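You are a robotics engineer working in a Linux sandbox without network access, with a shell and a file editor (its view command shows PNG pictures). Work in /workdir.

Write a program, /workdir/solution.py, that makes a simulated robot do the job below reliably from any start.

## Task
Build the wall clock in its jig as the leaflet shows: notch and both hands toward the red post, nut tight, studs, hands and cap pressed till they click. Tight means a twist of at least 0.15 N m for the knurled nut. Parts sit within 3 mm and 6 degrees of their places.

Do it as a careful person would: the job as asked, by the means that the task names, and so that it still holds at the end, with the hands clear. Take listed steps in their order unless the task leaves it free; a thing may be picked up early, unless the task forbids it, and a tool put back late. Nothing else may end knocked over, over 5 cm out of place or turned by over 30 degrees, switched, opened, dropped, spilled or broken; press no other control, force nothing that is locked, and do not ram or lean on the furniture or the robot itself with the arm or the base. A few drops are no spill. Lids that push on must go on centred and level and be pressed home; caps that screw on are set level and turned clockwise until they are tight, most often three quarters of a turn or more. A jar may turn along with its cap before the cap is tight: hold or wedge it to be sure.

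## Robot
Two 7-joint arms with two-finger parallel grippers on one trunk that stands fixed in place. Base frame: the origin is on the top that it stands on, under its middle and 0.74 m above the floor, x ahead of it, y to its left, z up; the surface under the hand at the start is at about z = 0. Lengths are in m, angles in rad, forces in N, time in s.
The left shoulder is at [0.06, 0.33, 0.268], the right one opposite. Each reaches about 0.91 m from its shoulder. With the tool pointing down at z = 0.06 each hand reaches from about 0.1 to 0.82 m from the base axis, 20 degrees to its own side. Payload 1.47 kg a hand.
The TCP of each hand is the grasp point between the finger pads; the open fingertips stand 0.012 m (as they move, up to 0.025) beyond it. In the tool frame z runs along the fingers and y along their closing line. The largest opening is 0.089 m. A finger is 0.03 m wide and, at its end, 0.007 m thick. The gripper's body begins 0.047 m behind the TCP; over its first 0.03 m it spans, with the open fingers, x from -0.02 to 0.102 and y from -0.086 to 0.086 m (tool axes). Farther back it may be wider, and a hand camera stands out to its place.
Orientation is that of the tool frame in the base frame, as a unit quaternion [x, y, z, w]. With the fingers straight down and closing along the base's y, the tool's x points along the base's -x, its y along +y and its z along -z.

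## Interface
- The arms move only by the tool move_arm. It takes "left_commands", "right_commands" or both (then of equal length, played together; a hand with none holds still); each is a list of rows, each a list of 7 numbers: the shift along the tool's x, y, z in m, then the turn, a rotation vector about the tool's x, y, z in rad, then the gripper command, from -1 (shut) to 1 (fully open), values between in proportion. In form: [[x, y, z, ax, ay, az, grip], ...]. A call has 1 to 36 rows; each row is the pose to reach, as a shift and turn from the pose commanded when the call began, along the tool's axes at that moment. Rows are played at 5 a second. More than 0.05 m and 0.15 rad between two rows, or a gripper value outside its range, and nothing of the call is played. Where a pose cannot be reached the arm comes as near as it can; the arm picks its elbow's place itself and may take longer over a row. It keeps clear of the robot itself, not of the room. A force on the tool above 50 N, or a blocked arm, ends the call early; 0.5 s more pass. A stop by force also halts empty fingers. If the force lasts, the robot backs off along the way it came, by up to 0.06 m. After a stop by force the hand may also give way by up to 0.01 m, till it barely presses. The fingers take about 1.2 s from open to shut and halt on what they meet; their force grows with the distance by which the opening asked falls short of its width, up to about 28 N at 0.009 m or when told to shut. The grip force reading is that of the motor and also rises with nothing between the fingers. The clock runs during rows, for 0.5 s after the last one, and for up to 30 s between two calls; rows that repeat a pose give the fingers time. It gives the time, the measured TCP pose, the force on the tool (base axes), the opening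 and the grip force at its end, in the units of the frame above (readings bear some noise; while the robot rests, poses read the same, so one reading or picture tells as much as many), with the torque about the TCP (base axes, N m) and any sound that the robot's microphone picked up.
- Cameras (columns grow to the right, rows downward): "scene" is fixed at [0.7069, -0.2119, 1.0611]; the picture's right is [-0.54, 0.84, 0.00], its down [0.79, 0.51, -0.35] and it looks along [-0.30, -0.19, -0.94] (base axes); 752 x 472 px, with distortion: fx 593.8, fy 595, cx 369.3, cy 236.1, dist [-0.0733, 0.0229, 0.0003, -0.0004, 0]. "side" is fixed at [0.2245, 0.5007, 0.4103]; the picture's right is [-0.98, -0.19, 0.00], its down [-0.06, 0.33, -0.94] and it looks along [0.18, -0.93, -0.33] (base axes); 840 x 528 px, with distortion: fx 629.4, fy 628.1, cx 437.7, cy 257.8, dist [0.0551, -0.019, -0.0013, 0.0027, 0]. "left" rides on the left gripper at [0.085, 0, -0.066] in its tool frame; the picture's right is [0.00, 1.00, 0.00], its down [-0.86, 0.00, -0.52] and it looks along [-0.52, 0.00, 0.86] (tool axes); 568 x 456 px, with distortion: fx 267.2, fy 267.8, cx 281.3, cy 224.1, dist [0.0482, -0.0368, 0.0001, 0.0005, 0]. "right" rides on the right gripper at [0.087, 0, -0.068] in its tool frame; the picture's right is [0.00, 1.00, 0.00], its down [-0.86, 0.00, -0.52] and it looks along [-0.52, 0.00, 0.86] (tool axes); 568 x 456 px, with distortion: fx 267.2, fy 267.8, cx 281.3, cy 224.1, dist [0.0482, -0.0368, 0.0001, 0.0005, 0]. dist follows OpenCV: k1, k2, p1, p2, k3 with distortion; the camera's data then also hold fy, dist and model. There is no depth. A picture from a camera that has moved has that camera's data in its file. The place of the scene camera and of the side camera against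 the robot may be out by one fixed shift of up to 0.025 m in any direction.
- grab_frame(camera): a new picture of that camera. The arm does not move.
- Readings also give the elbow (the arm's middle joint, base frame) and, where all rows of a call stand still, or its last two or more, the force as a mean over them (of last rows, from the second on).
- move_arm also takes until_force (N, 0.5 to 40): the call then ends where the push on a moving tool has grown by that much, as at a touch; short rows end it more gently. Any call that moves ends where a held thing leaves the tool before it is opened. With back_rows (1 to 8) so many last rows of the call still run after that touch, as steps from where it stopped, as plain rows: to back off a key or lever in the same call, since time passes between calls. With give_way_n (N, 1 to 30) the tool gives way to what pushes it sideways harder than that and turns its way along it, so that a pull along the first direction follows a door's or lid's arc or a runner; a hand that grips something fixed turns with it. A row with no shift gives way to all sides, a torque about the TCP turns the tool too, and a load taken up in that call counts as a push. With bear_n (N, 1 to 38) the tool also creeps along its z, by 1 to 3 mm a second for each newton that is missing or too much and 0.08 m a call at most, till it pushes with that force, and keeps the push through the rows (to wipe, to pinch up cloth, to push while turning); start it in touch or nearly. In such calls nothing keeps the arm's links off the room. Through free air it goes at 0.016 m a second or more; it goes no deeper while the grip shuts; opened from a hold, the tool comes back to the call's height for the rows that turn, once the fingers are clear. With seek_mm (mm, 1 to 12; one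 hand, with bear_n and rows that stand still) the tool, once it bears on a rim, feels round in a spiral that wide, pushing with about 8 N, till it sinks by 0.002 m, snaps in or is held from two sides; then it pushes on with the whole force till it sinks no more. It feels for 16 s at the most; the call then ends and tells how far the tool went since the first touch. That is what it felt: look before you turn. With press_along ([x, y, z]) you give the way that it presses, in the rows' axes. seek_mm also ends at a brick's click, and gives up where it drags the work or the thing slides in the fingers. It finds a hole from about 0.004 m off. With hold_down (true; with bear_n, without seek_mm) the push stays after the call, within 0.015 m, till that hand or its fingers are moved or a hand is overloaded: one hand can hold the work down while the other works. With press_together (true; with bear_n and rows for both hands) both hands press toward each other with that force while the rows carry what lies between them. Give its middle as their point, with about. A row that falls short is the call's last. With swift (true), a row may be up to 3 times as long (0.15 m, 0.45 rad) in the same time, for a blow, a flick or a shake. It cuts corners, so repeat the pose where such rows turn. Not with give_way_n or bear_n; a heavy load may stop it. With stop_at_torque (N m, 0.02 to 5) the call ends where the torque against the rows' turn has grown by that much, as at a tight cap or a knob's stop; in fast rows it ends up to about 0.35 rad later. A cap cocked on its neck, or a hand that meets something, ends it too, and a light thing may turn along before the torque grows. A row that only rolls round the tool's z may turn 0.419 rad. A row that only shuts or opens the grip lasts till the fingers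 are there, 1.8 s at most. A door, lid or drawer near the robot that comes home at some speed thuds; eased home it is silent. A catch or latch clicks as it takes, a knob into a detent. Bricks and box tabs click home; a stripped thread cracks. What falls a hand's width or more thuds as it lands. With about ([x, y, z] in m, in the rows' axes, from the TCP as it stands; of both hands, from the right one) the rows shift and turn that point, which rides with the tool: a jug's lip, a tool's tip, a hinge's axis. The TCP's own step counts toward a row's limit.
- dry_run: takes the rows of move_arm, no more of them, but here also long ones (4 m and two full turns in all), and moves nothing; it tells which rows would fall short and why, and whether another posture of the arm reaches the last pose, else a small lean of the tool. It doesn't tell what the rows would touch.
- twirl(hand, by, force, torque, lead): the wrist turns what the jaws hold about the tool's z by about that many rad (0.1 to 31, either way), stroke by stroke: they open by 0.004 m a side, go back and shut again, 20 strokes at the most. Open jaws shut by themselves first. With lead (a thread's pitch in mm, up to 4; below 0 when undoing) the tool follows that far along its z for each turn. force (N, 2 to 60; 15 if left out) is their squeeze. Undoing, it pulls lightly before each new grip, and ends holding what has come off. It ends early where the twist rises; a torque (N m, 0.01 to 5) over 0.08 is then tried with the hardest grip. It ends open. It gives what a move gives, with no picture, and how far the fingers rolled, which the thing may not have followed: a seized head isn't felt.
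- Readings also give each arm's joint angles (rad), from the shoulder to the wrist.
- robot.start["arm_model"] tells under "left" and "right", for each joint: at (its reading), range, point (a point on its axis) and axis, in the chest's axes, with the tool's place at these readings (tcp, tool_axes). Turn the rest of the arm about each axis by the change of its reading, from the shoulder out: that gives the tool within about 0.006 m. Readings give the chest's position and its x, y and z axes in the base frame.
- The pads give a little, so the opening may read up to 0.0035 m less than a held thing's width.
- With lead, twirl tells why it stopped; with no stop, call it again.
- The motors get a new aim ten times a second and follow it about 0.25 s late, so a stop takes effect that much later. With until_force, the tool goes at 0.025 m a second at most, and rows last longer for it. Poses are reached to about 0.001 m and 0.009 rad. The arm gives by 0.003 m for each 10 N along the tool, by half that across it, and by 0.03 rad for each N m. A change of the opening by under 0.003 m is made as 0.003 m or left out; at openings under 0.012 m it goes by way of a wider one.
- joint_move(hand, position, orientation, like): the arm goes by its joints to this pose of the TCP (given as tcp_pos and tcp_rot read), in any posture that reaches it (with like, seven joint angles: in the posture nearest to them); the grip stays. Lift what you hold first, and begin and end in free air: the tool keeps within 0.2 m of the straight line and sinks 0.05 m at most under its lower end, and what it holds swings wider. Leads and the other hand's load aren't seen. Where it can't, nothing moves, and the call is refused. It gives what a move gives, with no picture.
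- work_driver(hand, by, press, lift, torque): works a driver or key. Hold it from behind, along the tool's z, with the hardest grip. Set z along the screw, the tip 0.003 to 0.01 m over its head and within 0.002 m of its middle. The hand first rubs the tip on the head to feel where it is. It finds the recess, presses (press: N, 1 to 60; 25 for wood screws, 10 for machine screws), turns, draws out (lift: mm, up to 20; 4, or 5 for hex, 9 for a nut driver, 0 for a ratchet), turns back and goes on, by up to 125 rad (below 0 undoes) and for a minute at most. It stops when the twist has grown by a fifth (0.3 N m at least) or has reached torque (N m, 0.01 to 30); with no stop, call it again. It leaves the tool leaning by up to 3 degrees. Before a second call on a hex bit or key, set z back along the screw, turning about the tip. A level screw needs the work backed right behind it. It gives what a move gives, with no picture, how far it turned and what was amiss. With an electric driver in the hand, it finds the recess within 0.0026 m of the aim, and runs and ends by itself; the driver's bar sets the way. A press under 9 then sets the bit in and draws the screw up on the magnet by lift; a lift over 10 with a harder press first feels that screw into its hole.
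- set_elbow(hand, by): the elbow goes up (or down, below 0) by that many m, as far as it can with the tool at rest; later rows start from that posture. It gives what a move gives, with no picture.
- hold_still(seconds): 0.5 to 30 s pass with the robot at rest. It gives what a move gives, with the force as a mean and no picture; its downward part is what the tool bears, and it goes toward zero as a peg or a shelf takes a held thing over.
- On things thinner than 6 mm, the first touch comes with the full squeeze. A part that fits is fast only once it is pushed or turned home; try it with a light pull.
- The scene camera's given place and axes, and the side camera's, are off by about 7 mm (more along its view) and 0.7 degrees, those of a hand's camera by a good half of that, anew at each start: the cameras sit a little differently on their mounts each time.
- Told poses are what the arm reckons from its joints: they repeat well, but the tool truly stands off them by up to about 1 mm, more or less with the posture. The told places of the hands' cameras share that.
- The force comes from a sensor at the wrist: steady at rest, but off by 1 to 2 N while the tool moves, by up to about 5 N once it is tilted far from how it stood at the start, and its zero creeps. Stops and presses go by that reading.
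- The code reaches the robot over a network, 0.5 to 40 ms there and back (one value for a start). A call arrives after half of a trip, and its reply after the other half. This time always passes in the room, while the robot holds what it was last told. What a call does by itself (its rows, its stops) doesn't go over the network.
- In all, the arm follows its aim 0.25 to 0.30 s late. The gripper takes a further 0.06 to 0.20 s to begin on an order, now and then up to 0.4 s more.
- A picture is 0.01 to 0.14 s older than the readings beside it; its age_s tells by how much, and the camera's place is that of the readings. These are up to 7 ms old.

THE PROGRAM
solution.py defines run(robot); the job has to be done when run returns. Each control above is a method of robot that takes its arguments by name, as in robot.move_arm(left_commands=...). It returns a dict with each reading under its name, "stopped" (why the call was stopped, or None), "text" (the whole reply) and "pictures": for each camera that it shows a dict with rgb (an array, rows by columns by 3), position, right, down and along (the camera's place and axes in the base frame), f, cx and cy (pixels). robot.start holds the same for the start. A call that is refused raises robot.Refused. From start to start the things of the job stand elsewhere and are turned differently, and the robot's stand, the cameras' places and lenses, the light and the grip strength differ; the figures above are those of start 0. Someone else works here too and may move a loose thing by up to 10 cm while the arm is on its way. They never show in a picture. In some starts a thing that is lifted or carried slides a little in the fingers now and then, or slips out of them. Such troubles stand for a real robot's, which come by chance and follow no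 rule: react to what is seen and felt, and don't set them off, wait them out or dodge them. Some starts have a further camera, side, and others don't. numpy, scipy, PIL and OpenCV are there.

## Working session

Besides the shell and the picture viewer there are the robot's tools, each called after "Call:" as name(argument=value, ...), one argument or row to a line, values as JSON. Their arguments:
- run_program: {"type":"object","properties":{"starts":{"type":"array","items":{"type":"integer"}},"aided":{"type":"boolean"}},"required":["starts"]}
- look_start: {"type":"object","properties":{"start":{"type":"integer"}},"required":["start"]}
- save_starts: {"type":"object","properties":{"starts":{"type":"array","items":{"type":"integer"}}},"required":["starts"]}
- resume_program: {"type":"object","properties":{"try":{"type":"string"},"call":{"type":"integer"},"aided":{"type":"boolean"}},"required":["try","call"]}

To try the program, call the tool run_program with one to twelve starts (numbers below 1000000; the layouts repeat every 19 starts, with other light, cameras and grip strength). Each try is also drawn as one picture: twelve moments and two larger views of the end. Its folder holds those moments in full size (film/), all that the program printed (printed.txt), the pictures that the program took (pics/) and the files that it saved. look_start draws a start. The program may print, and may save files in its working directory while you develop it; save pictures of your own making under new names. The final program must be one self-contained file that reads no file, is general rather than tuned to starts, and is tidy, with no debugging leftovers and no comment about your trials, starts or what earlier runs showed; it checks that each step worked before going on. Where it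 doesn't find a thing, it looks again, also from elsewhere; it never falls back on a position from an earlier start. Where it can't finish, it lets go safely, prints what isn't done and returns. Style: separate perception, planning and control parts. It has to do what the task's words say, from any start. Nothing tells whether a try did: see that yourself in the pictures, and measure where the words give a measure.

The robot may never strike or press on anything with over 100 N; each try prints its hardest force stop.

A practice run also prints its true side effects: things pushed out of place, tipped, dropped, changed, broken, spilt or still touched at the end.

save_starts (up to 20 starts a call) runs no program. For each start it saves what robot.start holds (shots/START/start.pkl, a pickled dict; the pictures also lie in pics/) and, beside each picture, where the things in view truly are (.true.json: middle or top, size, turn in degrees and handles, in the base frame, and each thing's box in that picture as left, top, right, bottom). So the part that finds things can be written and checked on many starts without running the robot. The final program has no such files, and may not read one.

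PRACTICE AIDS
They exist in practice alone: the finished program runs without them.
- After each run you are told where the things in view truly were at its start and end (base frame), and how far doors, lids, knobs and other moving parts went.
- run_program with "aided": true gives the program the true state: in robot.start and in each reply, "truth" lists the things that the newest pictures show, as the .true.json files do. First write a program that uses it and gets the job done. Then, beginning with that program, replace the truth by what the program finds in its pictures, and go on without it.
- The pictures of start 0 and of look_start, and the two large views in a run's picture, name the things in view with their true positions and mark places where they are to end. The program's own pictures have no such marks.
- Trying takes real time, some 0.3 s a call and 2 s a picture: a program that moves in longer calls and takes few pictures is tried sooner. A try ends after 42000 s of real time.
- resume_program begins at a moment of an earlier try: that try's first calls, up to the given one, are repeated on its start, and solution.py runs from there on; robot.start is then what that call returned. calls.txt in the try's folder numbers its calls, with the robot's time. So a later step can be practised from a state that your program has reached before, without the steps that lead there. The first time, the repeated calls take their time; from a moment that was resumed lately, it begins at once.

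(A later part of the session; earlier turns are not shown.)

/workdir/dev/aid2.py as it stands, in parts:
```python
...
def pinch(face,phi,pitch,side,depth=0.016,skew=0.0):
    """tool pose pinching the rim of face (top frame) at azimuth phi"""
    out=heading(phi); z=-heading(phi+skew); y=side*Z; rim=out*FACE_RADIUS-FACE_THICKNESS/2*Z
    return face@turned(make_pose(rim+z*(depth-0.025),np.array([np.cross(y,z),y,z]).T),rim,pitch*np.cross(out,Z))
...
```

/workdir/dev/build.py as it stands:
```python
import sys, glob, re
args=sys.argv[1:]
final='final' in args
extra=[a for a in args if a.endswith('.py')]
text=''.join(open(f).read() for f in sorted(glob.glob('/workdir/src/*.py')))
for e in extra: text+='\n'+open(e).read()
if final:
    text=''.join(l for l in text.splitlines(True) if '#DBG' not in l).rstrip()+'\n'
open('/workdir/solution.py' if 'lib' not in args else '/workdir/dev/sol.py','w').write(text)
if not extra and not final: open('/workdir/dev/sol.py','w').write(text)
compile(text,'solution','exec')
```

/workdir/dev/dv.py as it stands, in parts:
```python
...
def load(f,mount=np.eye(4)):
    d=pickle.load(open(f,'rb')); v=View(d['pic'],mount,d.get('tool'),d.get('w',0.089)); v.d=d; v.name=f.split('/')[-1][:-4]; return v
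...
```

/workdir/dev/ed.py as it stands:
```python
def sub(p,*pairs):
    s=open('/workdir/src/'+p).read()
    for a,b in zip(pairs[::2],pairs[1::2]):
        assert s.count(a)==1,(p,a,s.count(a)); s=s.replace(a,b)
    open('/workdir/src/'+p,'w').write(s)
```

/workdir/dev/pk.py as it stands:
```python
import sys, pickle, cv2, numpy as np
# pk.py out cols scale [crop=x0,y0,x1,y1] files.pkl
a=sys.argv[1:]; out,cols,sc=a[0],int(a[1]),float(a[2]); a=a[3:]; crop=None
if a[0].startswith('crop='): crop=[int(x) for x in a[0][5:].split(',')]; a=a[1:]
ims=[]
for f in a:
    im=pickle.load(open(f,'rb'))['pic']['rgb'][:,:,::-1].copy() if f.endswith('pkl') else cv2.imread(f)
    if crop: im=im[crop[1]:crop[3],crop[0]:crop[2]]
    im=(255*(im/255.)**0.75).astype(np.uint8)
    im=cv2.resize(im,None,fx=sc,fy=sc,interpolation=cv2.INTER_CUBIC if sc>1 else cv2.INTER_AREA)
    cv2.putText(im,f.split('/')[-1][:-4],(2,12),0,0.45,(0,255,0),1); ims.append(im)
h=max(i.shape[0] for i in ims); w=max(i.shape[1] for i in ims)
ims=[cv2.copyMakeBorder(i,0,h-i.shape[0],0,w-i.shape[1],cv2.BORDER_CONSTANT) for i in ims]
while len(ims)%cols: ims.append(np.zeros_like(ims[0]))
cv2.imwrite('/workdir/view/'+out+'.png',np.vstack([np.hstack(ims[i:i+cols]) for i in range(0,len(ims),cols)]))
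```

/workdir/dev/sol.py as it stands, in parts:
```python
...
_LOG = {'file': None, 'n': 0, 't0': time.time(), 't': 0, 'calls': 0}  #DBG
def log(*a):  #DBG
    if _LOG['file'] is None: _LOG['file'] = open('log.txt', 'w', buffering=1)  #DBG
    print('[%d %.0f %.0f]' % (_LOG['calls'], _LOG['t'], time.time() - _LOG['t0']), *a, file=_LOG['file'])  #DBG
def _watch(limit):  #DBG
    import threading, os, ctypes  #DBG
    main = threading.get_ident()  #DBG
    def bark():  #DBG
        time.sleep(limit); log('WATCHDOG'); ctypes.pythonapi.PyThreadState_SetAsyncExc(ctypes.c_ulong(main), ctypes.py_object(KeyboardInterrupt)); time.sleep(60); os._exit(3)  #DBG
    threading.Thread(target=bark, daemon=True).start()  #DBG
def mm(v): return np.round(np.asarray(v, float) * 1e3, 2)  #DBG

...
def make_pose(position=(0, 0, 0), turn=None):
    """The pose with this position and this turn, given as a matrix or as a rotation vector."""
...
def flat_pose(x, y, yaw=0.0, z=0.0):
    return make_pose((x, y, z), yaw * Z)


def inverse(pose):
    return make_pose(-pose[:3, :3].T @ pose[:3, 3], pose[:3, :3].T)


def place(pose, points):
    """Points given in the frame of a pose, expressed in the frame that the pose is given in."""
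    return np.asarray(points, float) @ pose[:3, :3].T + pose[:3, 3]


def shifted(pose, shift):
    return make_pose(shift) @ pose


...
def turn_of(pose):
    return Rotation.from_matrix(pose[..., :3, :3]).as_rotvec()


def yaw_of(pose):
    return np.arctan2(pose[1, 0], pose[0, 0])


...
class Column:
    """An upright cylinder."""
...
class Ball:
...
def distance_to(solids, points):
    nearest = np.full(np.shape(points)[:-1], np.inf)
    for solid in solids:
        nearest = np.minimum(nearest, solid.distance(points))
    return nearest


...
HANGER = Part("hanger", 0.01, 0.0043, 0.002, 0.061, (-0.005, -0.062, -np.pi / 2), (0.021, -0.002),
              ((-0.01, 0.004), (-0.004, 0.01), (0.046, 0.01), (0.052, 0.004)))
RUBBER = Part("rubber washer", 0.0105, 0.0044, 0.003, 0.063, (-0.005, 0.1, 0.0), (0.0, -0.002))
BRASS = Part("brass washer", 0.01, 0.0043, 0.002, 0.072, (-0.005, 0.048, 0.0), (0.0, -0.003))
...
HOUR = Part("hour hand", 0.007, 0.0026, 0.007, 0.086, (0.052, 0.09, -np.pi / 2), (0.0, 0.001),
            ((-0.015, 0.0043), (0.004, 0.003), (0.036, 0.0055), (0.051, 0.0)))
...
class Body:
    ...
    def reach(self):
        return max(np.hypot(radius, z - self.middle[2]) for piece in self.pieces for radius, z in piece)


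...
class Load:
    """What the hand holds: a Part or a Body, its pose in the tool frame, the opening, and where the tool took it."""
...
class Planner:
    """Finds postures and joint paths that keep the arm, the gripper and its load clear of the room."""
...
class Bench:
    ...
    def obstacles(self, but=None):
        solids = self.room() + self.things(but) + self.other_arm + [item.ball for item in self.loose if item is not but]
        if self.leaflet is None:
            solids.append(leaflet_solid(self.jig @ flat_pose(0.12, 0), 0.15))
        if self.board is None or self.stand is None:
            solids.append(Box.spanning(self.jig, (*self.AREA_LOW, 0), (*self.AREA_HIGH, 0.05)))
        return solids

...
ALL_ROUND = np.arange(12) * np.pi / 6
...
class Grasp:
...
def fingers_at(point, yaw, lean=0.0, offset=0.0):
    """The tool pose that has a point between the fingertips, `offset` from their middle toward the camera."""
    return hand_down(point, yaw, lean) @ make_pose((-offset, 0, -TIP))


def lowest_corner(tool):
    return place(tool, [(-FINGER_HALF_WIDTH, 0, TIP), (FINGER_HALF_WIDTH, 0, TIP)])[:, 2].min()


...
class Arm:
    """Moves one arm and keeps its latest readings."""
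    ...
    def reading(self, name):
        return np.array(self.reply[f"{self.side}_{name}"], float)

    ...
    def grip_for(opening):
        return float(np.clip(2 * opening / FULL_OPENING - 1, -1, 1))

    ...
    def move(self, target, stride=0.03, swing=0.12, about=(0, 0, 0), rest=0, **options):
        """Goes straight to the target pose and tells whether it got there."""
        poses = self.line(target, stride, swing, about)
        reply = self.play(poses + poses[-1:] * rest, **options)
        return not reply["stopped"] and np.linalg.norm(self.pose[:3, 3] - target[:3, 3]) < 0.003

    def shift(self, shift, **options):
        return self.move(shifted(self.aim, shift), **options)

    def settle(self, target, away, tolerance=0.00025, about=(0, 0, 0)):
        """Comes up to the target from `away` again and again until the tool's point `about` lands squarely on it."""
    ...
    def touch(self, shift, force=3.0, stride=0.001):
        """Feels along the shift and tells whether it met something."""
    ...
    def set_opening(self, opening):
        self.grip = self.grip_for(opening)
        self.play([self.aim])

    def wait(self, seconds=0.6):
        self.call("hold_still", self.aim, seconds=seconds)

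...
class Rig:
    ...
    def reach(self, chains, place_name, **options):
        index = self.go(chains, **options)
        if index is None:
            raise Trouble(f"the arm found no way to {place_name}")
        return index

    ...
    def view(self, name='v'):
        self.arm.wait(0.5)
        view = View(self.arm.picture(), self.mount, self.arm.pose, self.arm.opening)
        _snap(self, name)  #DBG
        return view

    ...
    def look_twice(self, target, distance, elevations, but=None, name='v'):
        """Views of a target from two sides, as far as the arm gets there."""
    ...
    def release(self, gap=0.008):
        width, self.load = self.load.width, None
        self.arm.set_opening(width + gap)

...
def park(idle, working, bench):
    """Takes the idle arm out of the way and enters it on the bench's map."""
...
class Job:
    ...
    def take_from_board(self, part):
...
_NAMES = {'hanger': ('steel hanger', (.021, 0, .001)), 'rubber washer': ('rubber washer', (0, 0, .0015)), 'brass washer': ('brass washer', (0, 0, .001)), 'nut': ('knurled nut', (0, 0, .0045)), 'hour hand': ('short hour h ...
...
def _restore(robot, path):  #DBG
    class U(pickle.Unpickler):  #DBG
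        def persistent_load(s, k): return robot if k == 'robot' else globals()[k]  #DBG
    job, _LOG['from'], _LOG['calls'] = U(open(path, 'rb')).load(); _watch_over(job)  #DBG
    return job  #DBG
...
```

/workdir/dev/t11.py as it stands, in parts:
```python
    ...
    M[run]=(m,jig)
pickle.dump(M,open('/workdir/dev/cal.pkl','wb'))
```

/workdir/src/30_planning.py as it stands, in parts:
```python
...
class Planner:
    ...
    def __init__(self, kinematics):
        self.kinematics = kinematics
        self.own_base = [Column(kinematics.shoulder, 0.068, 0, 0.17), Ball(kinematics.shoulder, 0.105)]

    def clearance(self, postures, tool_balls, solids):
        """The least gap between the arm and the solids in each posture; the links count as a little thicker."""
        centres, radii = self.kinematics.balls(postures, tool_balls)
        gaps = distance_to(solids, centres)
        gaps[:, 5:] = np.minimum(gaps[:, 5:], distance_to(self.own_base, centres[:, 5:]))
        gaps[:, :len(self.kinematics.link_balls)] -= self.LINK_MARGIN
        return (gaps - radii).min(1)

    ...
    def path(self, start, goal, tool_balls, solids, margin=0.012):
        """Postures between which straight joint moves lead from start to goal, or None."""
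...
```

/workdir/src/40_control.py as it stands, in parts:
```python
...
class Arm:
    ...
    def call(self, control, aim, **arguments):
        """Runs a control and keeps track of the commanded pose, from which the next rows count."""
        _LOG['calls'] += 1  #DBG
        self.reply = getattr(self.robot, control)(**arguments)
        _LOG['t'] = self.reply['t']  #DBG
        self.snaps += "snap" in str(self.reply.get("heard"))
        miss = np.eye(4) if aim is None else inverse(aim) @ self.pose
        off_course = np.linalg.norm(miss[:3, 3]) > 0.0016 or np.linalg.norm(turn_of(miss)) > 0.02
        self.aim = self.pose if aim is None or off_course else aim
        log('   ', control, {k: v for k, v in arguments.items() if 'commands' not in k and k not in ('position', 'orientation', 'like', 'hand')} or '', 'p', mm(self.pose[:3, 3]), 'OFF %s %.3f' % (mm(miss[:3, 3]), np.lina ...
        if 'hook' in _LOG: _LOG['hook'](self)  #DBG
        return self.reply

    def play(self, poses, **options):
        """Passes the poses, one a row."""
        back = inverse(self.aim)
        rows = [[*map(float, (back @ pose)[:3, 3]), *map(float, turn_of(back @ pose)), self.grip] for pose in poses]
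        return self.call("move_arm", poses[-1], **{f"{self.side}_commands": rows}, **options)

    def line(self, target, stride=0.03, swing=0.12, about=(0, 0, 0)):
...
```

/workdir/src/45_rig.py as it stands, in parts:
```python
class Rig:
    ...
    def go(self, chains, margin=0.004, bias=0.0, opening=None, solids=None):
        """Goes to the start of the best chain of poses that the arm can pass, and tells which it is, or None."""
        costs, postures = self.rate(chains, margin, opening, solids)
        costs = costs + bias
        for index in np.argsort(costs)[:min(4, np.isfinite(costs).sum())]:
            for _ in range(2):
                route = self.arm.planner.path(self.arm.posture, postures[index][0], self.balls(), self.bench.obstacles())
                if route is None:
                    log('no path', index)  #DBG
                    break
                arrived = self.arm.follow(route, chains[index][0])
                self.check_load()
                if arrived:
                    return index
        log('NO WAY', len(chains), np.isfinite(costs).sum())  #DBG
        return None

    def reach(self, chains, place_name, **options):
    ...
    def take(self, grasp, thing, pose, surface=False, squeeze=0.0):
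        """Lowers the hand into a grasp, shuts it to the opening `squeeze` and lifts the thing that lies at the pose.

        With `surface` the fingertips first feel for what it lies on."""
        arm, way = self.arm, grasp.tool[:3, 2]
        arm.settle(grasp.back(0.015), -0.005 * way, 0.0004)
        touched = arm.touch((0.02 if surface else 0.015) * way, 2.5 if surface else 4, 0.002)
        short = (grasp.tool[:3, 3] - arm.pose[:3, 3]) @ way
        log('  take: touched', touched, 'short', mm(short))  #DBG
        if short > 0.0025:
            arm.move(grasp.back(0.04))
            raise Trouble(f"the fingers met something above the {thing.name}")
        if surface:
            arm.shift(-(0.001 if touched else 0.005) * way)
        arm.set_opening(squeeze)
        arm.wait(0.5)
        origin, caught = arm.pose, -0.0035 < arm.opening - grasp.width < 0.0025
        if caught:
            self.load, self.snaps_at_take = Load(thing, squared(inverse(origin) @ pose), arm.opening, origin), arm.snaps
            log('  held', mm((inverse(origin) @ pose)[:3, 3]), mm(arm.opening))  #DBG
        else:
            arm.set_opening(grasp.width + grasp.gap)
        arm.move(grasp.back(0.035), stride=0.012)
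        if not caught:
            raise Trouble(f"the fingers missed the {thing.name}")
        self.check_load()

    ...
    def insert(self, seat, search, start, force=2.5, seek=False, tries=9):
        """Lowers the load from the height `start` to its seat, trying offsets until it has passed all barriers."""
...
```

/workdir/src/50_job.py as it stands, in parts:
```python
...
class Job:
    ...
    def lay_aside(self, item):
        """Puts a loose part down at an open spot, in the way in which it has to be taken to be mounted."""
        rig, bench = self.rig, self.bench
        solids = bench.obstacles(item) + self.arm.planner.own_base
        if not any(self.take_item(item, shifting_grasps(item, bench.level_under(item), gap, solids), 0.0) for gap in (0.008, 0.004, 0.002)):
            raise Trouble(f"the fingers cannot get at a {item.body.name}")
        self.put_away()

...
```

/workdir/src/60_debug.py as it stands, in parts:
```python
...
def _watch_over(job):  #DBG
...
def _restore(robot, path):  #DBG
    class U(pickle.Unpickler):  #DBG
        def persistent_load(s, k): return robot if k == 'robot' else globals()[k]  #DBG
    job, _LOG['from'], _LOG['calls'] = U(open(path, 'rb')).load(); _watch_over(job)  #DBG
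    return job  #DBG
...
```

```bash
cd /workdir
cat dev/ed.py; python3 - <<'E'
import sys; sys.path.insert(0,'/workdir/dev')
from ed import sub
sub('30_planning.py','''        self.own_base = [Column(kinematics.shoulder, 0.068, 0, 0.17), Ball(kinematics.shoulder, 0.105)]
''','''        shoulder = kinematics.shoulder
        self.own_base = [Column(shoulder, 0.068, 0, 0.17), Ball(shoulder, 0.105)]
        self.no_hand_zone = [Column(shoulder, 0.079, 0, 0.17), Column(shoulder, 0.089, 0.05, 0.17), Ball(shoulder, 0.137)]
''','''        gaps = distance_to(solids, centres)
        gaps[:, 5:] = np.minimum(gaps[:, 5:], distance_to(self.own_base, centres[:, 5:]))
        gaps[:, :len(self.kinematics.link_balls)] -= self.LINK_MARGIN
''','''        gaps, hand = distance_to(solids, centres), len(self.kinematics.link_balls)
        gaps[:, 5:hand] = np.minimum(gaps[:, 5:hand], distance_to(self.own_base, centres[:, 5:hand]))
        gaps[:, hand:] = np.minimum(gaps[:, hand:], distance_to(self.no_hand_zone, centres[:, hand:]))
        gaps[:, :hand] -= self.LINK_MARGIN
''')
sub('40_control.py','''        self.snaps += "snap" in str(self.reply.get("heard"))
''','''        self.snaps += "snap" in str(self.reply.get("heard"))
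        self.lost_load |= "left the tool" in str(self.reply["stopped"])
''','''    def play(self, poses, **options):
        """Passes the poses, one a row."""
        back = inverse(self.aim)
        rows = [[*map(float, (back @ pose)[:3, 3]), *map(float, turn_of(back @ pose)), self.grip] for pose in poses]
        return self.call("move_arm", poses[-1], **{f"{self.side}_commands": rows}, **options)
''','''    def rows(self, poses):
        steps = inverse(self.aim) @ np.array(poses)
        return {f"{self.side}_commands": [[*map(float, step[:3, 3]), *map(float, turn_of(step)), self.grip] for step in steps]}

    def play(self, poses, **options):
        """Passes the poses, one a row."""
        return self.call("move_arm", poses[-1], **self.rows(poses), **options)

    def can_pass(self, poses):
        """Whether the robot itself expects to get through these poses from where it stands."""
        _LOG['calls'] += 1  #DBG
        text = self.robot.dry_run(**self.rows(poses))["text"]
        if "would fall short" in text: log('DRY', text[text.find('would fall'):][:200])  #DBG
        return "would fall short" not in text
''')
sub('45_rig.py','''                if arrived:
                    return index
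''','''                if arrived:
                    if len(chains[index]) == 1 or self.arm.can_pass(chains[index][1:]):
                        return index
                    break
''','''            self.load, self.snaps_at_take = Load(''','''            arm.lost_load = False
            self.load, self.snaps_at_take = Load(''')
sub('50_job.py','solids = bench.obstacles(item) + self.arm.planner.own_base','solids = bench.obstacles(item) + self.arm.planner.no_hand_zone')
E
cat runs/025_start0/calls.txt | head -20 | cut -c1-150; grep -E 'take: |  held' runs/023_start*/log.txt | cut -c1-120
```

```text
def sub(p,*pairs):
    s=open('/workdir/src/'+p).read()
    for a,b in zip(pairs[::2],pairs[1::2]):
        assert s.count(a)==1,(p,a,s.count(a)); s=s.replace(a,b)
    open('/workdir/src/'+p,'w').write(s)
1 1.8 s joint_move
2 3.2 s joint_move
3 5.0 s move_arm
4 6.8 s joint_move
5 8.7 s joint_move
6 10.5 s joint_move
7 10.5 s dry_run
8 12.2 s joint_move
9 12.2 s dry_run
10 13.8 s joint_move
11 13.8 s dry_run
12 15.5 s joint_move
13 15.5 s dry_run
14 17.2 s joint_move
15 17.2 s dry_run
16 19.7 s joint_move
17 19.7 s dry_run
18 21.5 s joint_move
19 23.2 s joint_move
20 25.0 s joint_move
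runs/023_start0/log.txt:[92 143 110]   take: touched True short -2.18
runs/023_start0/log.txt:[95 146 112]   held [ 5.29  0.52 20.08] 12.2
runs/023_start0/log.txt:[116 178 136]   take: touched False short 0.22
runs/023_start0/log.txt:[118 181 139]   held [20.98 -0.35 22.65] 20.1
runs/023_start0/log.txt:[153 222 180]   take: touched False short 0.52
runs/023_start0/log.txt:[155 224 182]   held [-0.02  0.11 22.48] 20.9
runs/023_start0/log.txt:[221 332 295]   take: touched False short -0.18
runs/023_start0/log.txt:[223 334 297]   held [ 0.17  0.45 20.98] 20.1
runs/023_start0/log.txt:[266 392 365]   take: touched True short -2.08
runs/023_start0/log.txt:[269 395 367]   held [-0.   -0.35 25.98] 24.7
runs/023_start0/log.txt:[316 604 657]   take: touched True short -0.38
runs/023_start0/log.txt:[319 607 659]   held [-16.32  -0.05  20.3 ] 11.8
runs/023_start0/log.txt:[347 639 691]   take: touched False short 0.22
runs/023_start0/log.txt:[349 641 696]   held [-0.1   0.14 27.2 ] 11.8
runs/023_start0/log.txt:[395 700 759]   take: touched True short -0.58
runs/023_start0/log.txt:[398 703 761]   held [-16.33  -0.02  20.48] 11.8
runs/023_start0/log.txt:[433 741 797]   take: touched False short 0.12
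runs/023_start0/log.txt:[435 744 802]   held [ 0.01  0.21 27.2 ] 11.8
runs/023_start0/log.txt:[473 792 854]   take: touched True short -0.18
runs/023_start0/log.txt:[476 795 856]   held [-16.28   0.19  21.79] 12.2
runs/023_start0/log.txt:[504 827 886]   take: touched False short 0.22
runs/023_start0/log.txt:[506 830 890]   held [ 0.46 -0.47 27.2 ] 11.8
runs/023_start0/log.txt:[548 886 950]   take: touched True short -0.18
runs/023_start0/log.txt:[551 890 952]   held [-16.62  -0.59  20.82] 11.8
runs/023_start0/log.txt:[606 962 1034]   take: touched False short -0.68
runs/023_start0/log.txt:[608 964 1037]   held [-0.22  0.28 24.45] 14.1
runs/023_start0/log.txt:[661 1031 1121]   take: touched False short -0.78
runs/023_start0/log.txt:[663 1033 1123]   held [-0.02  0.06 24.9 ] 14.1
runs/023_start4/log.txt:[77 122 94]   take: touched True short -5.48
runs/023_start4/log.txt:[80 125 96]   held [-10.42  -0.21  18.09] 24.0
runs/023_start4/log.txt:[106 163 125]   take: touched True short -2.98
runs/023_start4/log.txt:[109 166 127]   held [ 5.7   1.98 18.47] 15.7
runs/023_start4/log.txt:[128 196 149]   take: touched False short 0.42
runs/023_start4/log.txt:[130 199 154]   held [21.36  0.85 22.83] 20.0
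```

```bash
cd /workdir && cat > dev/e17.py <<'E'
def boot(robot,path):
    job=_restore(robot,path); a=job.arm; a.reply=robot.start; a.aim=a.pose; a.grip=1.0; _LOG['calls']=0
    park(Arm(robot,'left' if a.side=='right' else 'right'),a,job.bench); a.set_opening(.03); return job
def true_pose(thing):
    name,off=_NAMES[thing.name]; ts=[t for t in _LOG['truth'] if t['name']==name]
    if not ts: return None,None
    t=ts[0]; return flat_pose(*t['centre'][:2],np.radians(t['yaw']+90),t['centre'][2])@make_pose(-np.array(off)),t
def run(robot):
    _watch(1500)
    try:
        job=boot(robot,'/workdir/runs/023_start0/state_01.pk'); rig,a,b=job.rig,job.arm,job.bench
        spots=[place(b.jig,(x,y,0)) for x,y in ((-.17,.02),(-.2,.13),(-.24,-.08),(-.22,.24))]
        for part,spot in zip((BRASS,HANGER,RUBBER,HOUR),spots):
            job.take_from_board(part)
            rig.reach([[flat_pose(*spot[:2],y,.11)@inverse(rig.load.held)] for y in ALL_ROUND],'spot')
            rig.release(); a.wait(1.5); log('heard',a.reply.get('heard'))
            rig.look_twice(spot,.2,(1.2,1.0),name='dropped')
            for method in ('touch','bear','lift','bear10'):
                pose,t=true_pose(part); log('TRUE',t,'from spot',None if t is None else mm(pose[:3,3]-spot))
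                if pose is None: break
                point=place(pose,(part.pinch[0],0,0))*(1,1,0)
                G=[Grasp(fingers_at(point,yaw_of(pose)+y),2*part.radius,.012) for y in ((0,np.pi) if part.blade else ALL_ROUND)]
                a.set_opening(G[0].width+G[0].gap)
                g=G[rig.reach([[g.back(.03),g.back(.005)] for g in G],'part',margin=0.0)]
                a.settle(g.back(.012),.005*Z,.0004); tch=a.touch(-.018*Z,2.5,.001); z0=lowest_corner(a.pose)
                if method=='lift': a.shift(.0008*Z)
                if method.startswith('bear'):
                    a.play([a.aim]*4,bear_n=10 if method=='bear10' else 5); a.grip=-1.0
                    a.play([a.aim]*9,bear_n=10 if method=='bear10' else 5)
                else: a.set_opening(0)
                a.wait(.5); w=a.opening; F=a.force; z1=lowest_corner(a.pose)
                a.move(g.back(.035),stride=.012); a.wait(1); rig.view('lifted'); p2,t2=true_pose(part)
                log('RESULT',part.name,method,'touch',tch,mm(z0),mm(z1),'w',mm(w),mm(a.opening),'F',F,'true',t2 and (t2['centre'],t2['tilt'],t2['foot_top_z']))
                if a.opening>.005:
                    a.move(g.back(.008)); a.touch(-.01*Z,2.5); a.set_opening(g.width+.008); a.move(g.back(.04))
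                else: a.set_opening(.03)
                rig.view('down')
    except BaseException: log(traceback.format_exc()); print('EXC')
E
python3 dev/build.py dev/e17.py
```

```text
(no output)
```

Call:
run_program(
  starts=[0],
  aided=true,
)

```text
start 0: the program ran to its end; ended at 5 s after 3 calls; force stops 0; side effects: none; picture: runs/026_start0/film.png
truly, at the start (base frame, m): steel hanger middle [0.224, -0.141, 0.023], turned 45.0 degrees; rubber washer middle [0.354, -0.269, 0.024], turned 135.0 degrees; poured clock face middle [0.636, -0.592, 0.043], turned 104.0 degrees; brass washer middle [0.317, -0.233, 0.023], turned 135.0 degrees; knurled nut middle [0.146, -0.052, 0.005], turned 89.0 degrees; hour stud middle [0.417, -0.111, 0.006], turned -117.0 degrees; hour stud middle [0.334, -0.421, 0.006], turned 151.0 degrees; hour stud middle [0.52, -0.254, 0.006], turned 13.0 degrees; hour stud middle [0.257, -0.405, 0.006], turned -51.0 degrees; short hour hand middle [0.295, -0.291, 0.026], turned 45.0 degrees; long minute hand middle [0.21, -0.207, 0.026], turned 45.0 degrees; white cap middle [0.196, -0.318, 0.006], turned 131.0 degrees; leaflet middle [0.268, -0.665, 0.133], turned 144.0 degrees; clock movement middle [0.463, -0.428, 0.075], turned 135.0 degrees; parts board middle [0.279, -0.202, 0.011], turned 135.0 degrees
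truly, at the end (base frame, m): steel hanger middle [0.224, -0.141, 0.023], turned 45.0 degrees; rubber washer middle [0.354, -0.269, 0.024], turned 135.0 degrees; poured clock face middle [0.636, -0.592, 0.043], turned 104.0 degrees; brass washer middle [0.317, -0.233, 0.023], turned 135.0 degrees; knurled nut middle [0.146, -0.052, 0.005], turned 89.0 degrees; hour stud middle [0.417, -0.111, 0.006], turned -117.0 degrees; hour stud middle [0.334, -0.421, 0.006], turned 151.0 degrees; hour stud middle [0.52, -0.254, 0.006], turned 13.0 degrees; hour stud middle [0.257, -0.405, 0.006], turned -51.0 degrees; short hour hand middle [0.295, -0.291, 0.026], turned 45.0 degrees; long minute hand middle [0.21, -0.207, 0.026], turned 45.0 degrees; white cap middle [0.196, -0.318, 0.006], turned 131.0 degrees; leaflet middle [0.268, -0.665, 0.133], turned 144.0 degrees; clock movement middle [0.463, -0.428, 0.075], turned 135.0 degrees
EXC
```

```bash
cd /workdir && grep -E 'RESULT|TRUE |Trace|Error|Trouble|refused|DRY|heard|force on' runs/026_start0/log.txt | cut -c1-300
```

```text
[3 5 3] Traceback (most recent call last):
AttributeError: 'Planner' object has no attribute 'no_hand_zone'
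```

```bash
cd /workdir && python3 - <<'E'
import sys; sys.path.insert(0,'/workdir/dev')
from ed import sub
sub('60_debug.py',"U(open(path, 'rb')).load(); _watch_over(job)","U(open(path, 'rb')).load(); _watch_over(job); job.arm.planner = Planner(job.arm.kinematics)")
E
python3 dev/build.py dev/e17.py
```

```text
(no output)
```

Call:
run_program(
  starts=[0],
  aided=true,
)

```text
start 0: the program ran to its end; ended at 330 s after 290 calls; force stops 0; side effects: clock hour is still touched; picture: runs/027_start0/film.png
truly, at the start (base frame, m): steel hanger middle [0.224, -0.141, 0.023], turned 45.0 degrees; rubber washer middle [0.354, -0.269, 0.024], turned 135.0 degrees; poured clock face middle [0.636, -0.592, 0.043], turned 104.0 degrees; brass washer middle [0.317, -0.233, 0.023], turned 135.0 degrees; knurled nut middle [0.146, -0.052, 0.005], turned 89.0 degrees; hour stud middle [0.417, -0.111, 0.006], turned -117.0 degrees; hour stud middle [0.334, -0.421, 0.006], turned 151.0 degrees; hour stud middle [0.52, -0.254, 0.006], turned 13.0 degrees; hour stud middle [0.257, -0.405, 0.006], turned -51.0 degrees; short hour hand middle [0.295, -0.291, 0.026], turned 45.0 degrees; long minute hand middle [0.21, -0.207, 0.026], turned 45.0 degrees; white cap middle [0.196, -0.318, 0.006], turned 131.0 degrees; leaflet middle [0.268, -0.665, 0.133], turned 144.0 degrees; clock movement middle [0.463, -0.428, 0.075], turned 135.0 degrees; parts board middle [0.279, -0.202, 0.011], turned 135.0 degrees
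truly, at the end (base frame, m): steel hanger middle [0.656, -0.358, 0.001], turned 95.0 degrees; rubber washer middle [0.602, -0.166, 0.002], turned 177.0 degrees; poured clock face middle [0.636, -0.592, 0.043], turned 104.0 degrees; brass washer middle [0.565, -0.258, 0.001], turned 120.0 degrees; knurled nut middle [0.146, -0.052, 0.005], turned 89.0 degrees; hour stud middle [0.417, -0.111, 0.006], turned -117.0 degrees; hour stud middle [0.334, -0.421, 0.006], turned 151.0 degrees; hour stud middle [0.519, -0.253, 0.006], turned 88.0 degrees; hour stud middle [0.257, -0.405, 0.006], turned -51.0 degrees; short hour hand middle [0.295, -0.291, 0.073], turned 45.0 degrees; long minute hand middle [0.21, -0.207, 0.026], turned 45.0 degrees; white cap middle [0.196, -0.318, 0.006], turned 131.0 degrees; parts board middle [0.279, -0.202, 0.011], turned 135.0 degrees; clock movement middle [0.463, -0.428, 0.075], turned 135.0 degrees; leaflet middle [0.268, -0.665, 0.133], turned 144.0 degrees; drying stand middle [0.636, -0.592, 0.02], turned 104.0 degrees
EXC
```

```bash
cd /workdir && grep -E 'RESULT|Trace|Error|Trouble|refused|DRY|heard|force on' runs/027_start0/log.txt | cut -c1-250;  grep -E 'TRUE' runs/027_start0/log.txt | awk 'NR%4==1' | cut -c1-300
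```

```text
[24 26 24]     move_arm  p [ 599.2 -321.4  131.5]  F [0.1 0.1 0.3] w 27.7 heard: thud
[25 28 25] heard None
[36 40 34]     move_arm {'until_force': 2.5} p [ 560.7 -257.9   25.6] OFF [-0.1   0.3  -6.52] 0.003 F [0.  0.1 0.5] w 31.5 stopped in row 14 (right hand): the force on the tool changed by as much as was asked; the commanded pose now lies on the row's
[42 46 39] RESULT brass washer touch touch True 0.52 1.52 w 0.0 0.0 F [-0.2  0.   2.6] true ([0.561, -0.258, 0.001], 0, [0.0, 0.002])
[50 55 45]     move_arm {'until_force': 2.5} p [ 561.4 -257.9   25.4] OFF [-0.1  -0.4  -6.32] 0.003 F [-0.2  0.2  0.7] w 32.7 stopped in row 14 (right hand): the force on the tool changed by as much as was asked; the commanded pose now lies on the ro
[57 64 54] RESULT brass washer bear touch True 0.32 1.32 w 0.0 0.0 F [-0.8  0.   3.9] true ([0.562, -0.258, 0.001], 0, [0.0, 0.002])
[65 74 59]     move_arm {'until_force': 2.5} p [ 561.3 -258.1   25.7] OFF [ 0.1   0.7  -6.62] 0.003 F [0.  0.  0.9] w 25.8 stopped in row 14 (right hand): the force on the tool changed by as much as was asked; the commanded pose now lies on the row's
[72 80 65] RESULT brass washer lift touch True 0.62 1.52 w 0.0 0.0 F [-0.4  0.   2.3] true ([0.561, -0.258, 0.001], 0, [0.0, 0.002])
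[80 89 70]     move_arm {'until_force': 2.5} p [ 561.3 -258.1   25.8] OFF [ 0.1  -0.3  -6.72] 0.003 F [-0.3  0.   1.5] w 26.2 stopped in row 15 (right hand): the force on the tool changed by as much as was asked; the commanded pose now lies on the ro
[87 99 79] RESULT brass washer bear10 touch True 0.72 1.32 w 0.0 0.0 F [-2.6 -1.  10. ] true ([0.565, -0.258, 0.001], 0, [0.0, 0.002])
[111 126 103]     move_arm  p [ 708.5 -359.9  132.2]  F [-0.2  0.   0. ] w 27.7 heard: thud
[112 128 104] heard None
[123 140 111]     move_arm {'until_force': 2.5} p [ 657.  -353.9   25.6] OFF [ 0.01 -0.1  -6.52] 0.004 F [ 0.1 -0.1  0.8] w 31.5 stopped in row 13 (right hand): the force on the tool changed by as much as was asked; the commanded pose now lies on the
[129 146 117] RESULT hanger touch touch True 0.49 1.59 w 0.0 0.0 F [ 1.  -0.1  2.8] true ([0.657, -0.355, 0.001], 180, [0.0, 0.002])
[139 158 123]     move_arm {'until_force': 2.5} p [ 657.2 -355.3   25.6] OFF [ 0.26  0.24 -6.52] 0.004 F [-0.2  0.1  0.7] w 32.7 stopped in row 14 (right hand): the force on the tool changed by as much as was asked; the commanded pose now lies on the
[146 167 132] RESULT hanger bear touch True 0.49 1.33 w 0.0 0.0 F [0.3 1.2 4.9] true ([0.657, -0.357, 0.001], 180, [0.0, 0.002])
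[154 176 137]     move_arm {'until_force': 2.5} p [ 657.2 -357.1   25.5] OFF [ 0.19  0.12 -6.42] 0.004 F [-0.4  0.   0.8] w 32.7 stopped in row 14 (right hand): the force on the tool changed by as much as was asked; the commanded pose now lies on the
[161 183 144] RESULT hanger lift touch True 0.39 1.52 w 0.0 0.0 F [-0.3  0.   0.6] true ([0.657, -0.358, 0.001], 180, [0.0, 0.002])
[170 194 150]     move_arm {'until_force': 2.5} p [ 657.3 -357.9   25.7] OFF [ 0.16  0.02 -6.62] 0.004 F [-0.3  0.   0.6] w 32.7 stopped in row 15 (right hand): the force on the tool changed by as much as was asked; the commanded pose now lies on the
[177 204 161] RESULT hanger bear10 touch True 0.59 1.27 w 0.0 0.0 F [-0.7  1.   9.7] true ([0.656, -0.358, 0.001], 180, [0.0, 0.002])
[200 227 182]     move_arm  p [ 577.2 -201.   132.6]  F [-0.2 -0.1  0.2] w 28.5 heard: thud
[201 229 183] heard None
[212 241 190]     move_arm {'until_force': 2.5} p [ 592.5 -172.1   25.7] OFF [-0.22  0.46 -6.62] 0.002 F [-0.4  0.   0.7] w 32.3 stopped in row 14 (right hand): the force on the tool changed by as much as was asked; the commanded pose now lies on the
[218 247 199] RESULT rubber washer touch touch True 0.6 0.5 w 1.9 1.9 F [-0.3  0.   0. ] true ([0.591, -0.172, 0.044], 90, [0.03, 0.057])
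[226 256 204]     move_arm {'until_force': 2.5} p [ 591.6 -172.1   25.5] OFF [-0.24  0.56 -6.42] 0.002 F [-0.4  0.1  0.8] w 32.7 stopped in row 14 (right hand): the force on the tool changed by as much as was asked; the commanded pose now lies on the
[233 265 217] RESULT rubber washer bear touch True 0.4 0.31 w 1.9 1.9 F [-1.3 -1.3  4.9] true ([0.59, -0.172, 0.042], 90, [0.029, 0.056])
[241 274 223]     move_arm {'until_force': 2.5} p [ 601.8 -166.    25.7] OFF [ 0.05 -0.19 -6.62] 0.002 F [-0.3  0.1  0.4] w 32.7 stopped in row 13 (right hand): the force on the tool changed by as much as was asked; the commanded pose now lies on the
[248 281 231] RESULT rubber washer lift touch True 0.62 1.68 w 13.3 13.3 F [-0.1  0.1  1.2] true ([0.601, -0.167, 0.034], 180, [0.033, 0.036])
[250 284 236]     move_arm {'until_force': 2.5} p [ 602.3 -165.7   26.8] OFF [ 0.22  0.36 -3.72] 0.002 F [-0.2  0.1  0.6] w 12.9 stopped in row 9 (right hand): the force on the tool changed by as much as was asked; the commanded pose now lies on the 
[259 294 242]     move_arm {'until_force': 2.5} p [ 601.9 -166.1   25.5] OFF [-0.06 -0.13 -6.42] 0.004 F [-0.5 -0.2  0.8] w 33.1 stopped in row 15 (right hand): the force on the tool changed by as much as was asked; the commanded pose now lies on the
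[266 304 254] RESULT rubber washer bear10 touch True 0.42 0.81 w 13.3 12.9 F [-4.5 -0.9 10.9] true ([0.599, -0.167, 0.033], 166, [0.029, 0.038])
[268 307 258]     move_arm {'until_force': 2.5} p [ 602.1 -165.9   26. ] OFF [ 0.06  0.13 -2.92] 0.005 F [-0.4  0.   0.5] w 12.9 stopped in row 10 (right hand): the force on the tool changed by as much as was asked; the commanded pose now lies on the
[290 330 275] Traceback (most recent call last):
    raise Trouble(f"the arm found no way to {place_name}")
<run_path>.Trouble: the arm found no way to spot
[31 33 29] TRUE {'name': 'brass washer', 'centre': [0.561, -0.258, 0.001], 'size': [0.02, 0.02, 0.002], 'yaw': 120.0, 'tilt': 0, 'foot_top_z': [0.0, 0.002]} from spot [-37.75  63.42   0.  ]
[118 133 107] TRUE {'name': 'steel hanger', 'centre': [0.657, -0.354, 0.001], 'size': [0.02, 0.062, 0.002], 'yaw': 95.0, 'tilt': 180, 'foot_top_z': [0.0, 0.002]} from spot [-19.91  25.67   0.  ]
[207 234 186] TRUE {'name': 'rubber washer', 'centre': [0.592, -0.172, 0.01], 'size': [0.021, 0.021, 0.003], 'yaw': -106.0, 'tilt': 90, 'foot_top_z': [-0.004, 0.023]} from spot [14.63 29.24  8.5 ]
```

```bash
cd /workdir
sed -n 28,33p runs/027_start0/calls.txt; cat > dev/e18.py <<'E'
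def rejoin(robot,path):
    job=_restore(robot,path); a=job.arm; a.reply=robot.start; a.aim=a.pose; a.grip=a.grip_for(a.opening); _LOG['calls']=0; return job
def true_pose(thing):
    name,off=_NAMES[thing.name]; ts=[t for t in _LOG['truth'] if t['name']==name]
    if not ts: return None,None
    t=ts[0]; return flat_pose(*t['centre'][:2],np.radians(t['yaw']+90),t['centre'][2])@make_pose(-np.array(off)),t
def run(robot):
    _watch(1500)
    try:
        job=rejoin(robot,'/workdir/runs/023_start0/state_01.pk'); rig,a,b=job.rig,job.arm,job.bench; part=BRASS
        rig.view('x')
        for lean,shut in ((0,.019),(0,.018),(-.5,.019),(-.5,0),(-.8,.019),(-.8,0),(-1.1,.019),(-1.1,0)):
                pose,t=true_pose(part)
                point=place(pose,(part.pinch[0],0,0))*(1,1,0)
                G=[Grasp(fingers_at(point,y,lean,-.0135 if lean else 0),2*part.radius,.008) for y in ALL_ROUND]
                G=[replace(g,tool=shifted(g.tool,-lowest_corner(g.tool)*Z)) for g in G]
                a.set_opening(G[0].width+G[0].gap)
                g=G[rig.reach([[shifted(g.tool,.03*Z),shifted(g.tool,.005*Z)] for g in G],'part',margin=0.0)]
                a.settle(shifted(g.tool,.01*Z),.005*Z,.0004); tch=a.touch(-.016*Z,2.5,.001); z0=lowest_corner(a.pose)
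                rig.view('open')
                a.set_opening(shut)
                a.wait(.5); w=a.opening; F=a.force; z1=lowest_corner(a.pose); gf=a.reading('grip_force')
                a.move(shifted(g.tool,.035*Z),stride=.006); a.wait(1); rig.view('lifted'); p2,t2=true_pose(part)
                log('RESULT',lean,shut,'touch',tch,mm(z0),mm(z1),'w',mm(w),mm(a.opening),gf,'F',F,'true',t2 and (t2['centre'],t2['tilt'],t2['foot_top_z']))
                if t2['centre'][2]>.01:
                    a.move(shifted(g.tool,.008*Z)); a.touch(-.01*Z,2.5); a.set_opening(g.width+.008); a.move(shifted(g.tool,.04*Z))
                else: a.set_opening(.03)
                rig.view('down')
    except BaseException: log(traceback.format_exc()); print('EXC')
E
python3 dev/build.py dev/e18.py
```

```text
28 30.4 s grab_frame
29 32.3 s joint_move
30 33.3 s hold_still
31 33.3 s grab_frame
32 34.3 s move_arm
33 35.5 s joint_move
```

Call:
resume_program(
  try="027_start0",
  call=31,
  aided=true,
)

```text
start 0: the program ran to its end; ended at 171 s after 135 calls; force stops 0; side effects: none; picture: runs/028_start0/film.png
truly, at the start (base frame, m): steel hanger middle [0.224, -0.141, 0.023], turned 45.0 degrees; rubber washer middle [0.354, -0.269, 0.024], turned 135.0 degrees; poured clock face middle [0.636, -0.592, 0.043], turned 104.0 degrees; brass washer middle [0.317, -0.233, 0.023], turned 135.0 degrees; knurled nut middle [0.146, -0.052, 0.005], turned 89.0 degrees; hour stud middle [0.417, -0.111, 0.006], turned -117.0 degrees; hour stud middle [0.334, -0.421, 0.006], turned 151.0 degrees; hour stud middle [0.52, -0.254, 0.006], turned 13.0 degrees; hour stud middle [0.257, -0.405, 0.006], turned -51.0 degrees; short hour hand middle [0.295,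 -0.291, 0.026], turned 45.0 degrees; long minute hand middle [0.21, -0.207, 0.026], turned 45.0 degrees; white cap middle [0.196, -0.318, 0.006], turned 131.0 degrees; leaflet middle [0.268, -0.665, 0.133], turned 144.0 degrees; clock movement middle [0.463, -0.428, 0.075], turned 135.0 degrees; parts board middle [0.279, -0.202, 0.011], turned 135.0 degrees
truly, at the end (base frame, m): steel hanger middle [0.224, -0.141, 0.023], turned 45.0 degrees; rubber washer middle [0.354, -0.269, 0.024], turned 135.0 degrees; poured clock face middle [0.636, -0.592, 0.043], turned 104.0 degrees; brass washer middle [0.562, -0.272, 0.001], turned 109.0 degrees; knurled nut middle [0.146, -0.052, 0.005], turned 89.0 degrees; hour stud middle [0.417, -0.111, 0.006], turned -117.0 degrees; hour stud middle [0.334, -0.421, 0.006], turned 151.0 degrees; hour stud middle [0.52, -0.254, 0.006], turned 13.0 degrees; hour stud middle [0.257, -0.405, 0.006], turned -51.0 degrees; short hour hand middle [0.295, -0.291, 0.026], turned 45.0 degrees; long minute hand middle [0.21, -0.207, 0.026], turned 45.0 degrees; white cap middle [0.196, -0.318, 0.006], turned 131.0 degrees; clock movement middle [0.463, -0.428, 0.075], turned 135.0 degrees; parts board middle [0.279, -0.202, 0.011], turned 135.0 degrees; drying stand middle [0.636, -0.592, 0.02], turned 104.0 degrees
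```

```bash
cd /workdir && ls -d runs/028*; grep -E 'RESULT|Trace|Error|Trouble|refused|DRY|heard|its limit' runs/028*/log.txt | cut -c1-250
```

```text
runs/028_start0
[15 48 33] RESULT 0 0.019 touch True 0.52 0.72 w 18.6 18.6 0.3 F [-0.1  0.1  1. ] true ([0.56, -0.258, 0.001], 0, [0.0, 0.002])
[31 63 43] RESULT 0 0.018 touch True 0.82 1.82 w 17.5 17.5 0.6 F [0.6 0.2 2.7] true ([0.559, -0.258, 0.001], 0, [0.0, 0.002])
[47 79 54] RESULT -0.5 0.019 touch True 0.6 0.9 w 18.6 18.6 0.2 F [-0.2  0.1  1.4] true ([0.558, -0.259, 0.001], 0, [0.0, 0.002])
[63 96 66] RESULT -0.5 0 touch True 0.6 1.3 w 0.0 0.0 22.8 F [ 0.5 -0.3  2.6] true ([0.56, -0.26, 0.001], 0, [0.0, 0.002])
[79 112 78] RESULT -0.8 0.019 touch True 0.24 0.34 w 18.6 18.6 0.1 F [-0.5 -0.1  0.8] true ([0.559, -0.261, 0.001], 0, [0.0, 0.002])
[97 131 90] RESULT -0.8 0 touch True 0.34 0.24 w 0.0 0.0 22.7 F [-0.3 -0.2  0.3] true ([0.562, -0.27, 0.001], 0, [0.0, 0.002])
[113 148 102] RESULT -1.1 0.019 touch True 0.29 0.39 w 18.6 18.6 0.0 F [-0.4 -0.3  0.9] true ([0.562, -0.271, 0.001], 0, [0.0, 0.002])
[129 164 116] RESULT -1.1 0 touch True 0.38 0.47 w 18.6 18.6 28.3 F [-0.4 -0.2  1. ] true ([0.562, -0.272, 0.035], 0, [0.034, 0.036])
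```

```bash
cd /workdir && ls runs/028_start0/*.pkl | tail -9 | tr '\n' ' '; python3 dev/pk.py a 3 3 crop=210,200,350,330 $(ls runs/028_start0/*.pkl | tail -9 | grep -E 'open|lifted')
```

```text
runs/028_start0/0091_open.pkl runs/028_start0/0097_lifted.pkl runs/028_start0/0100_down.pkl runs/028_start0/0107_open.pkl runs/028_start0/0113_lifted.pkl runs/028_start0/0116_down.pkl runs/028_start0/0123_open.pkl runs/028_start0/0129_lifted.pkl runs/028_start0/0135_down.pkl 
```

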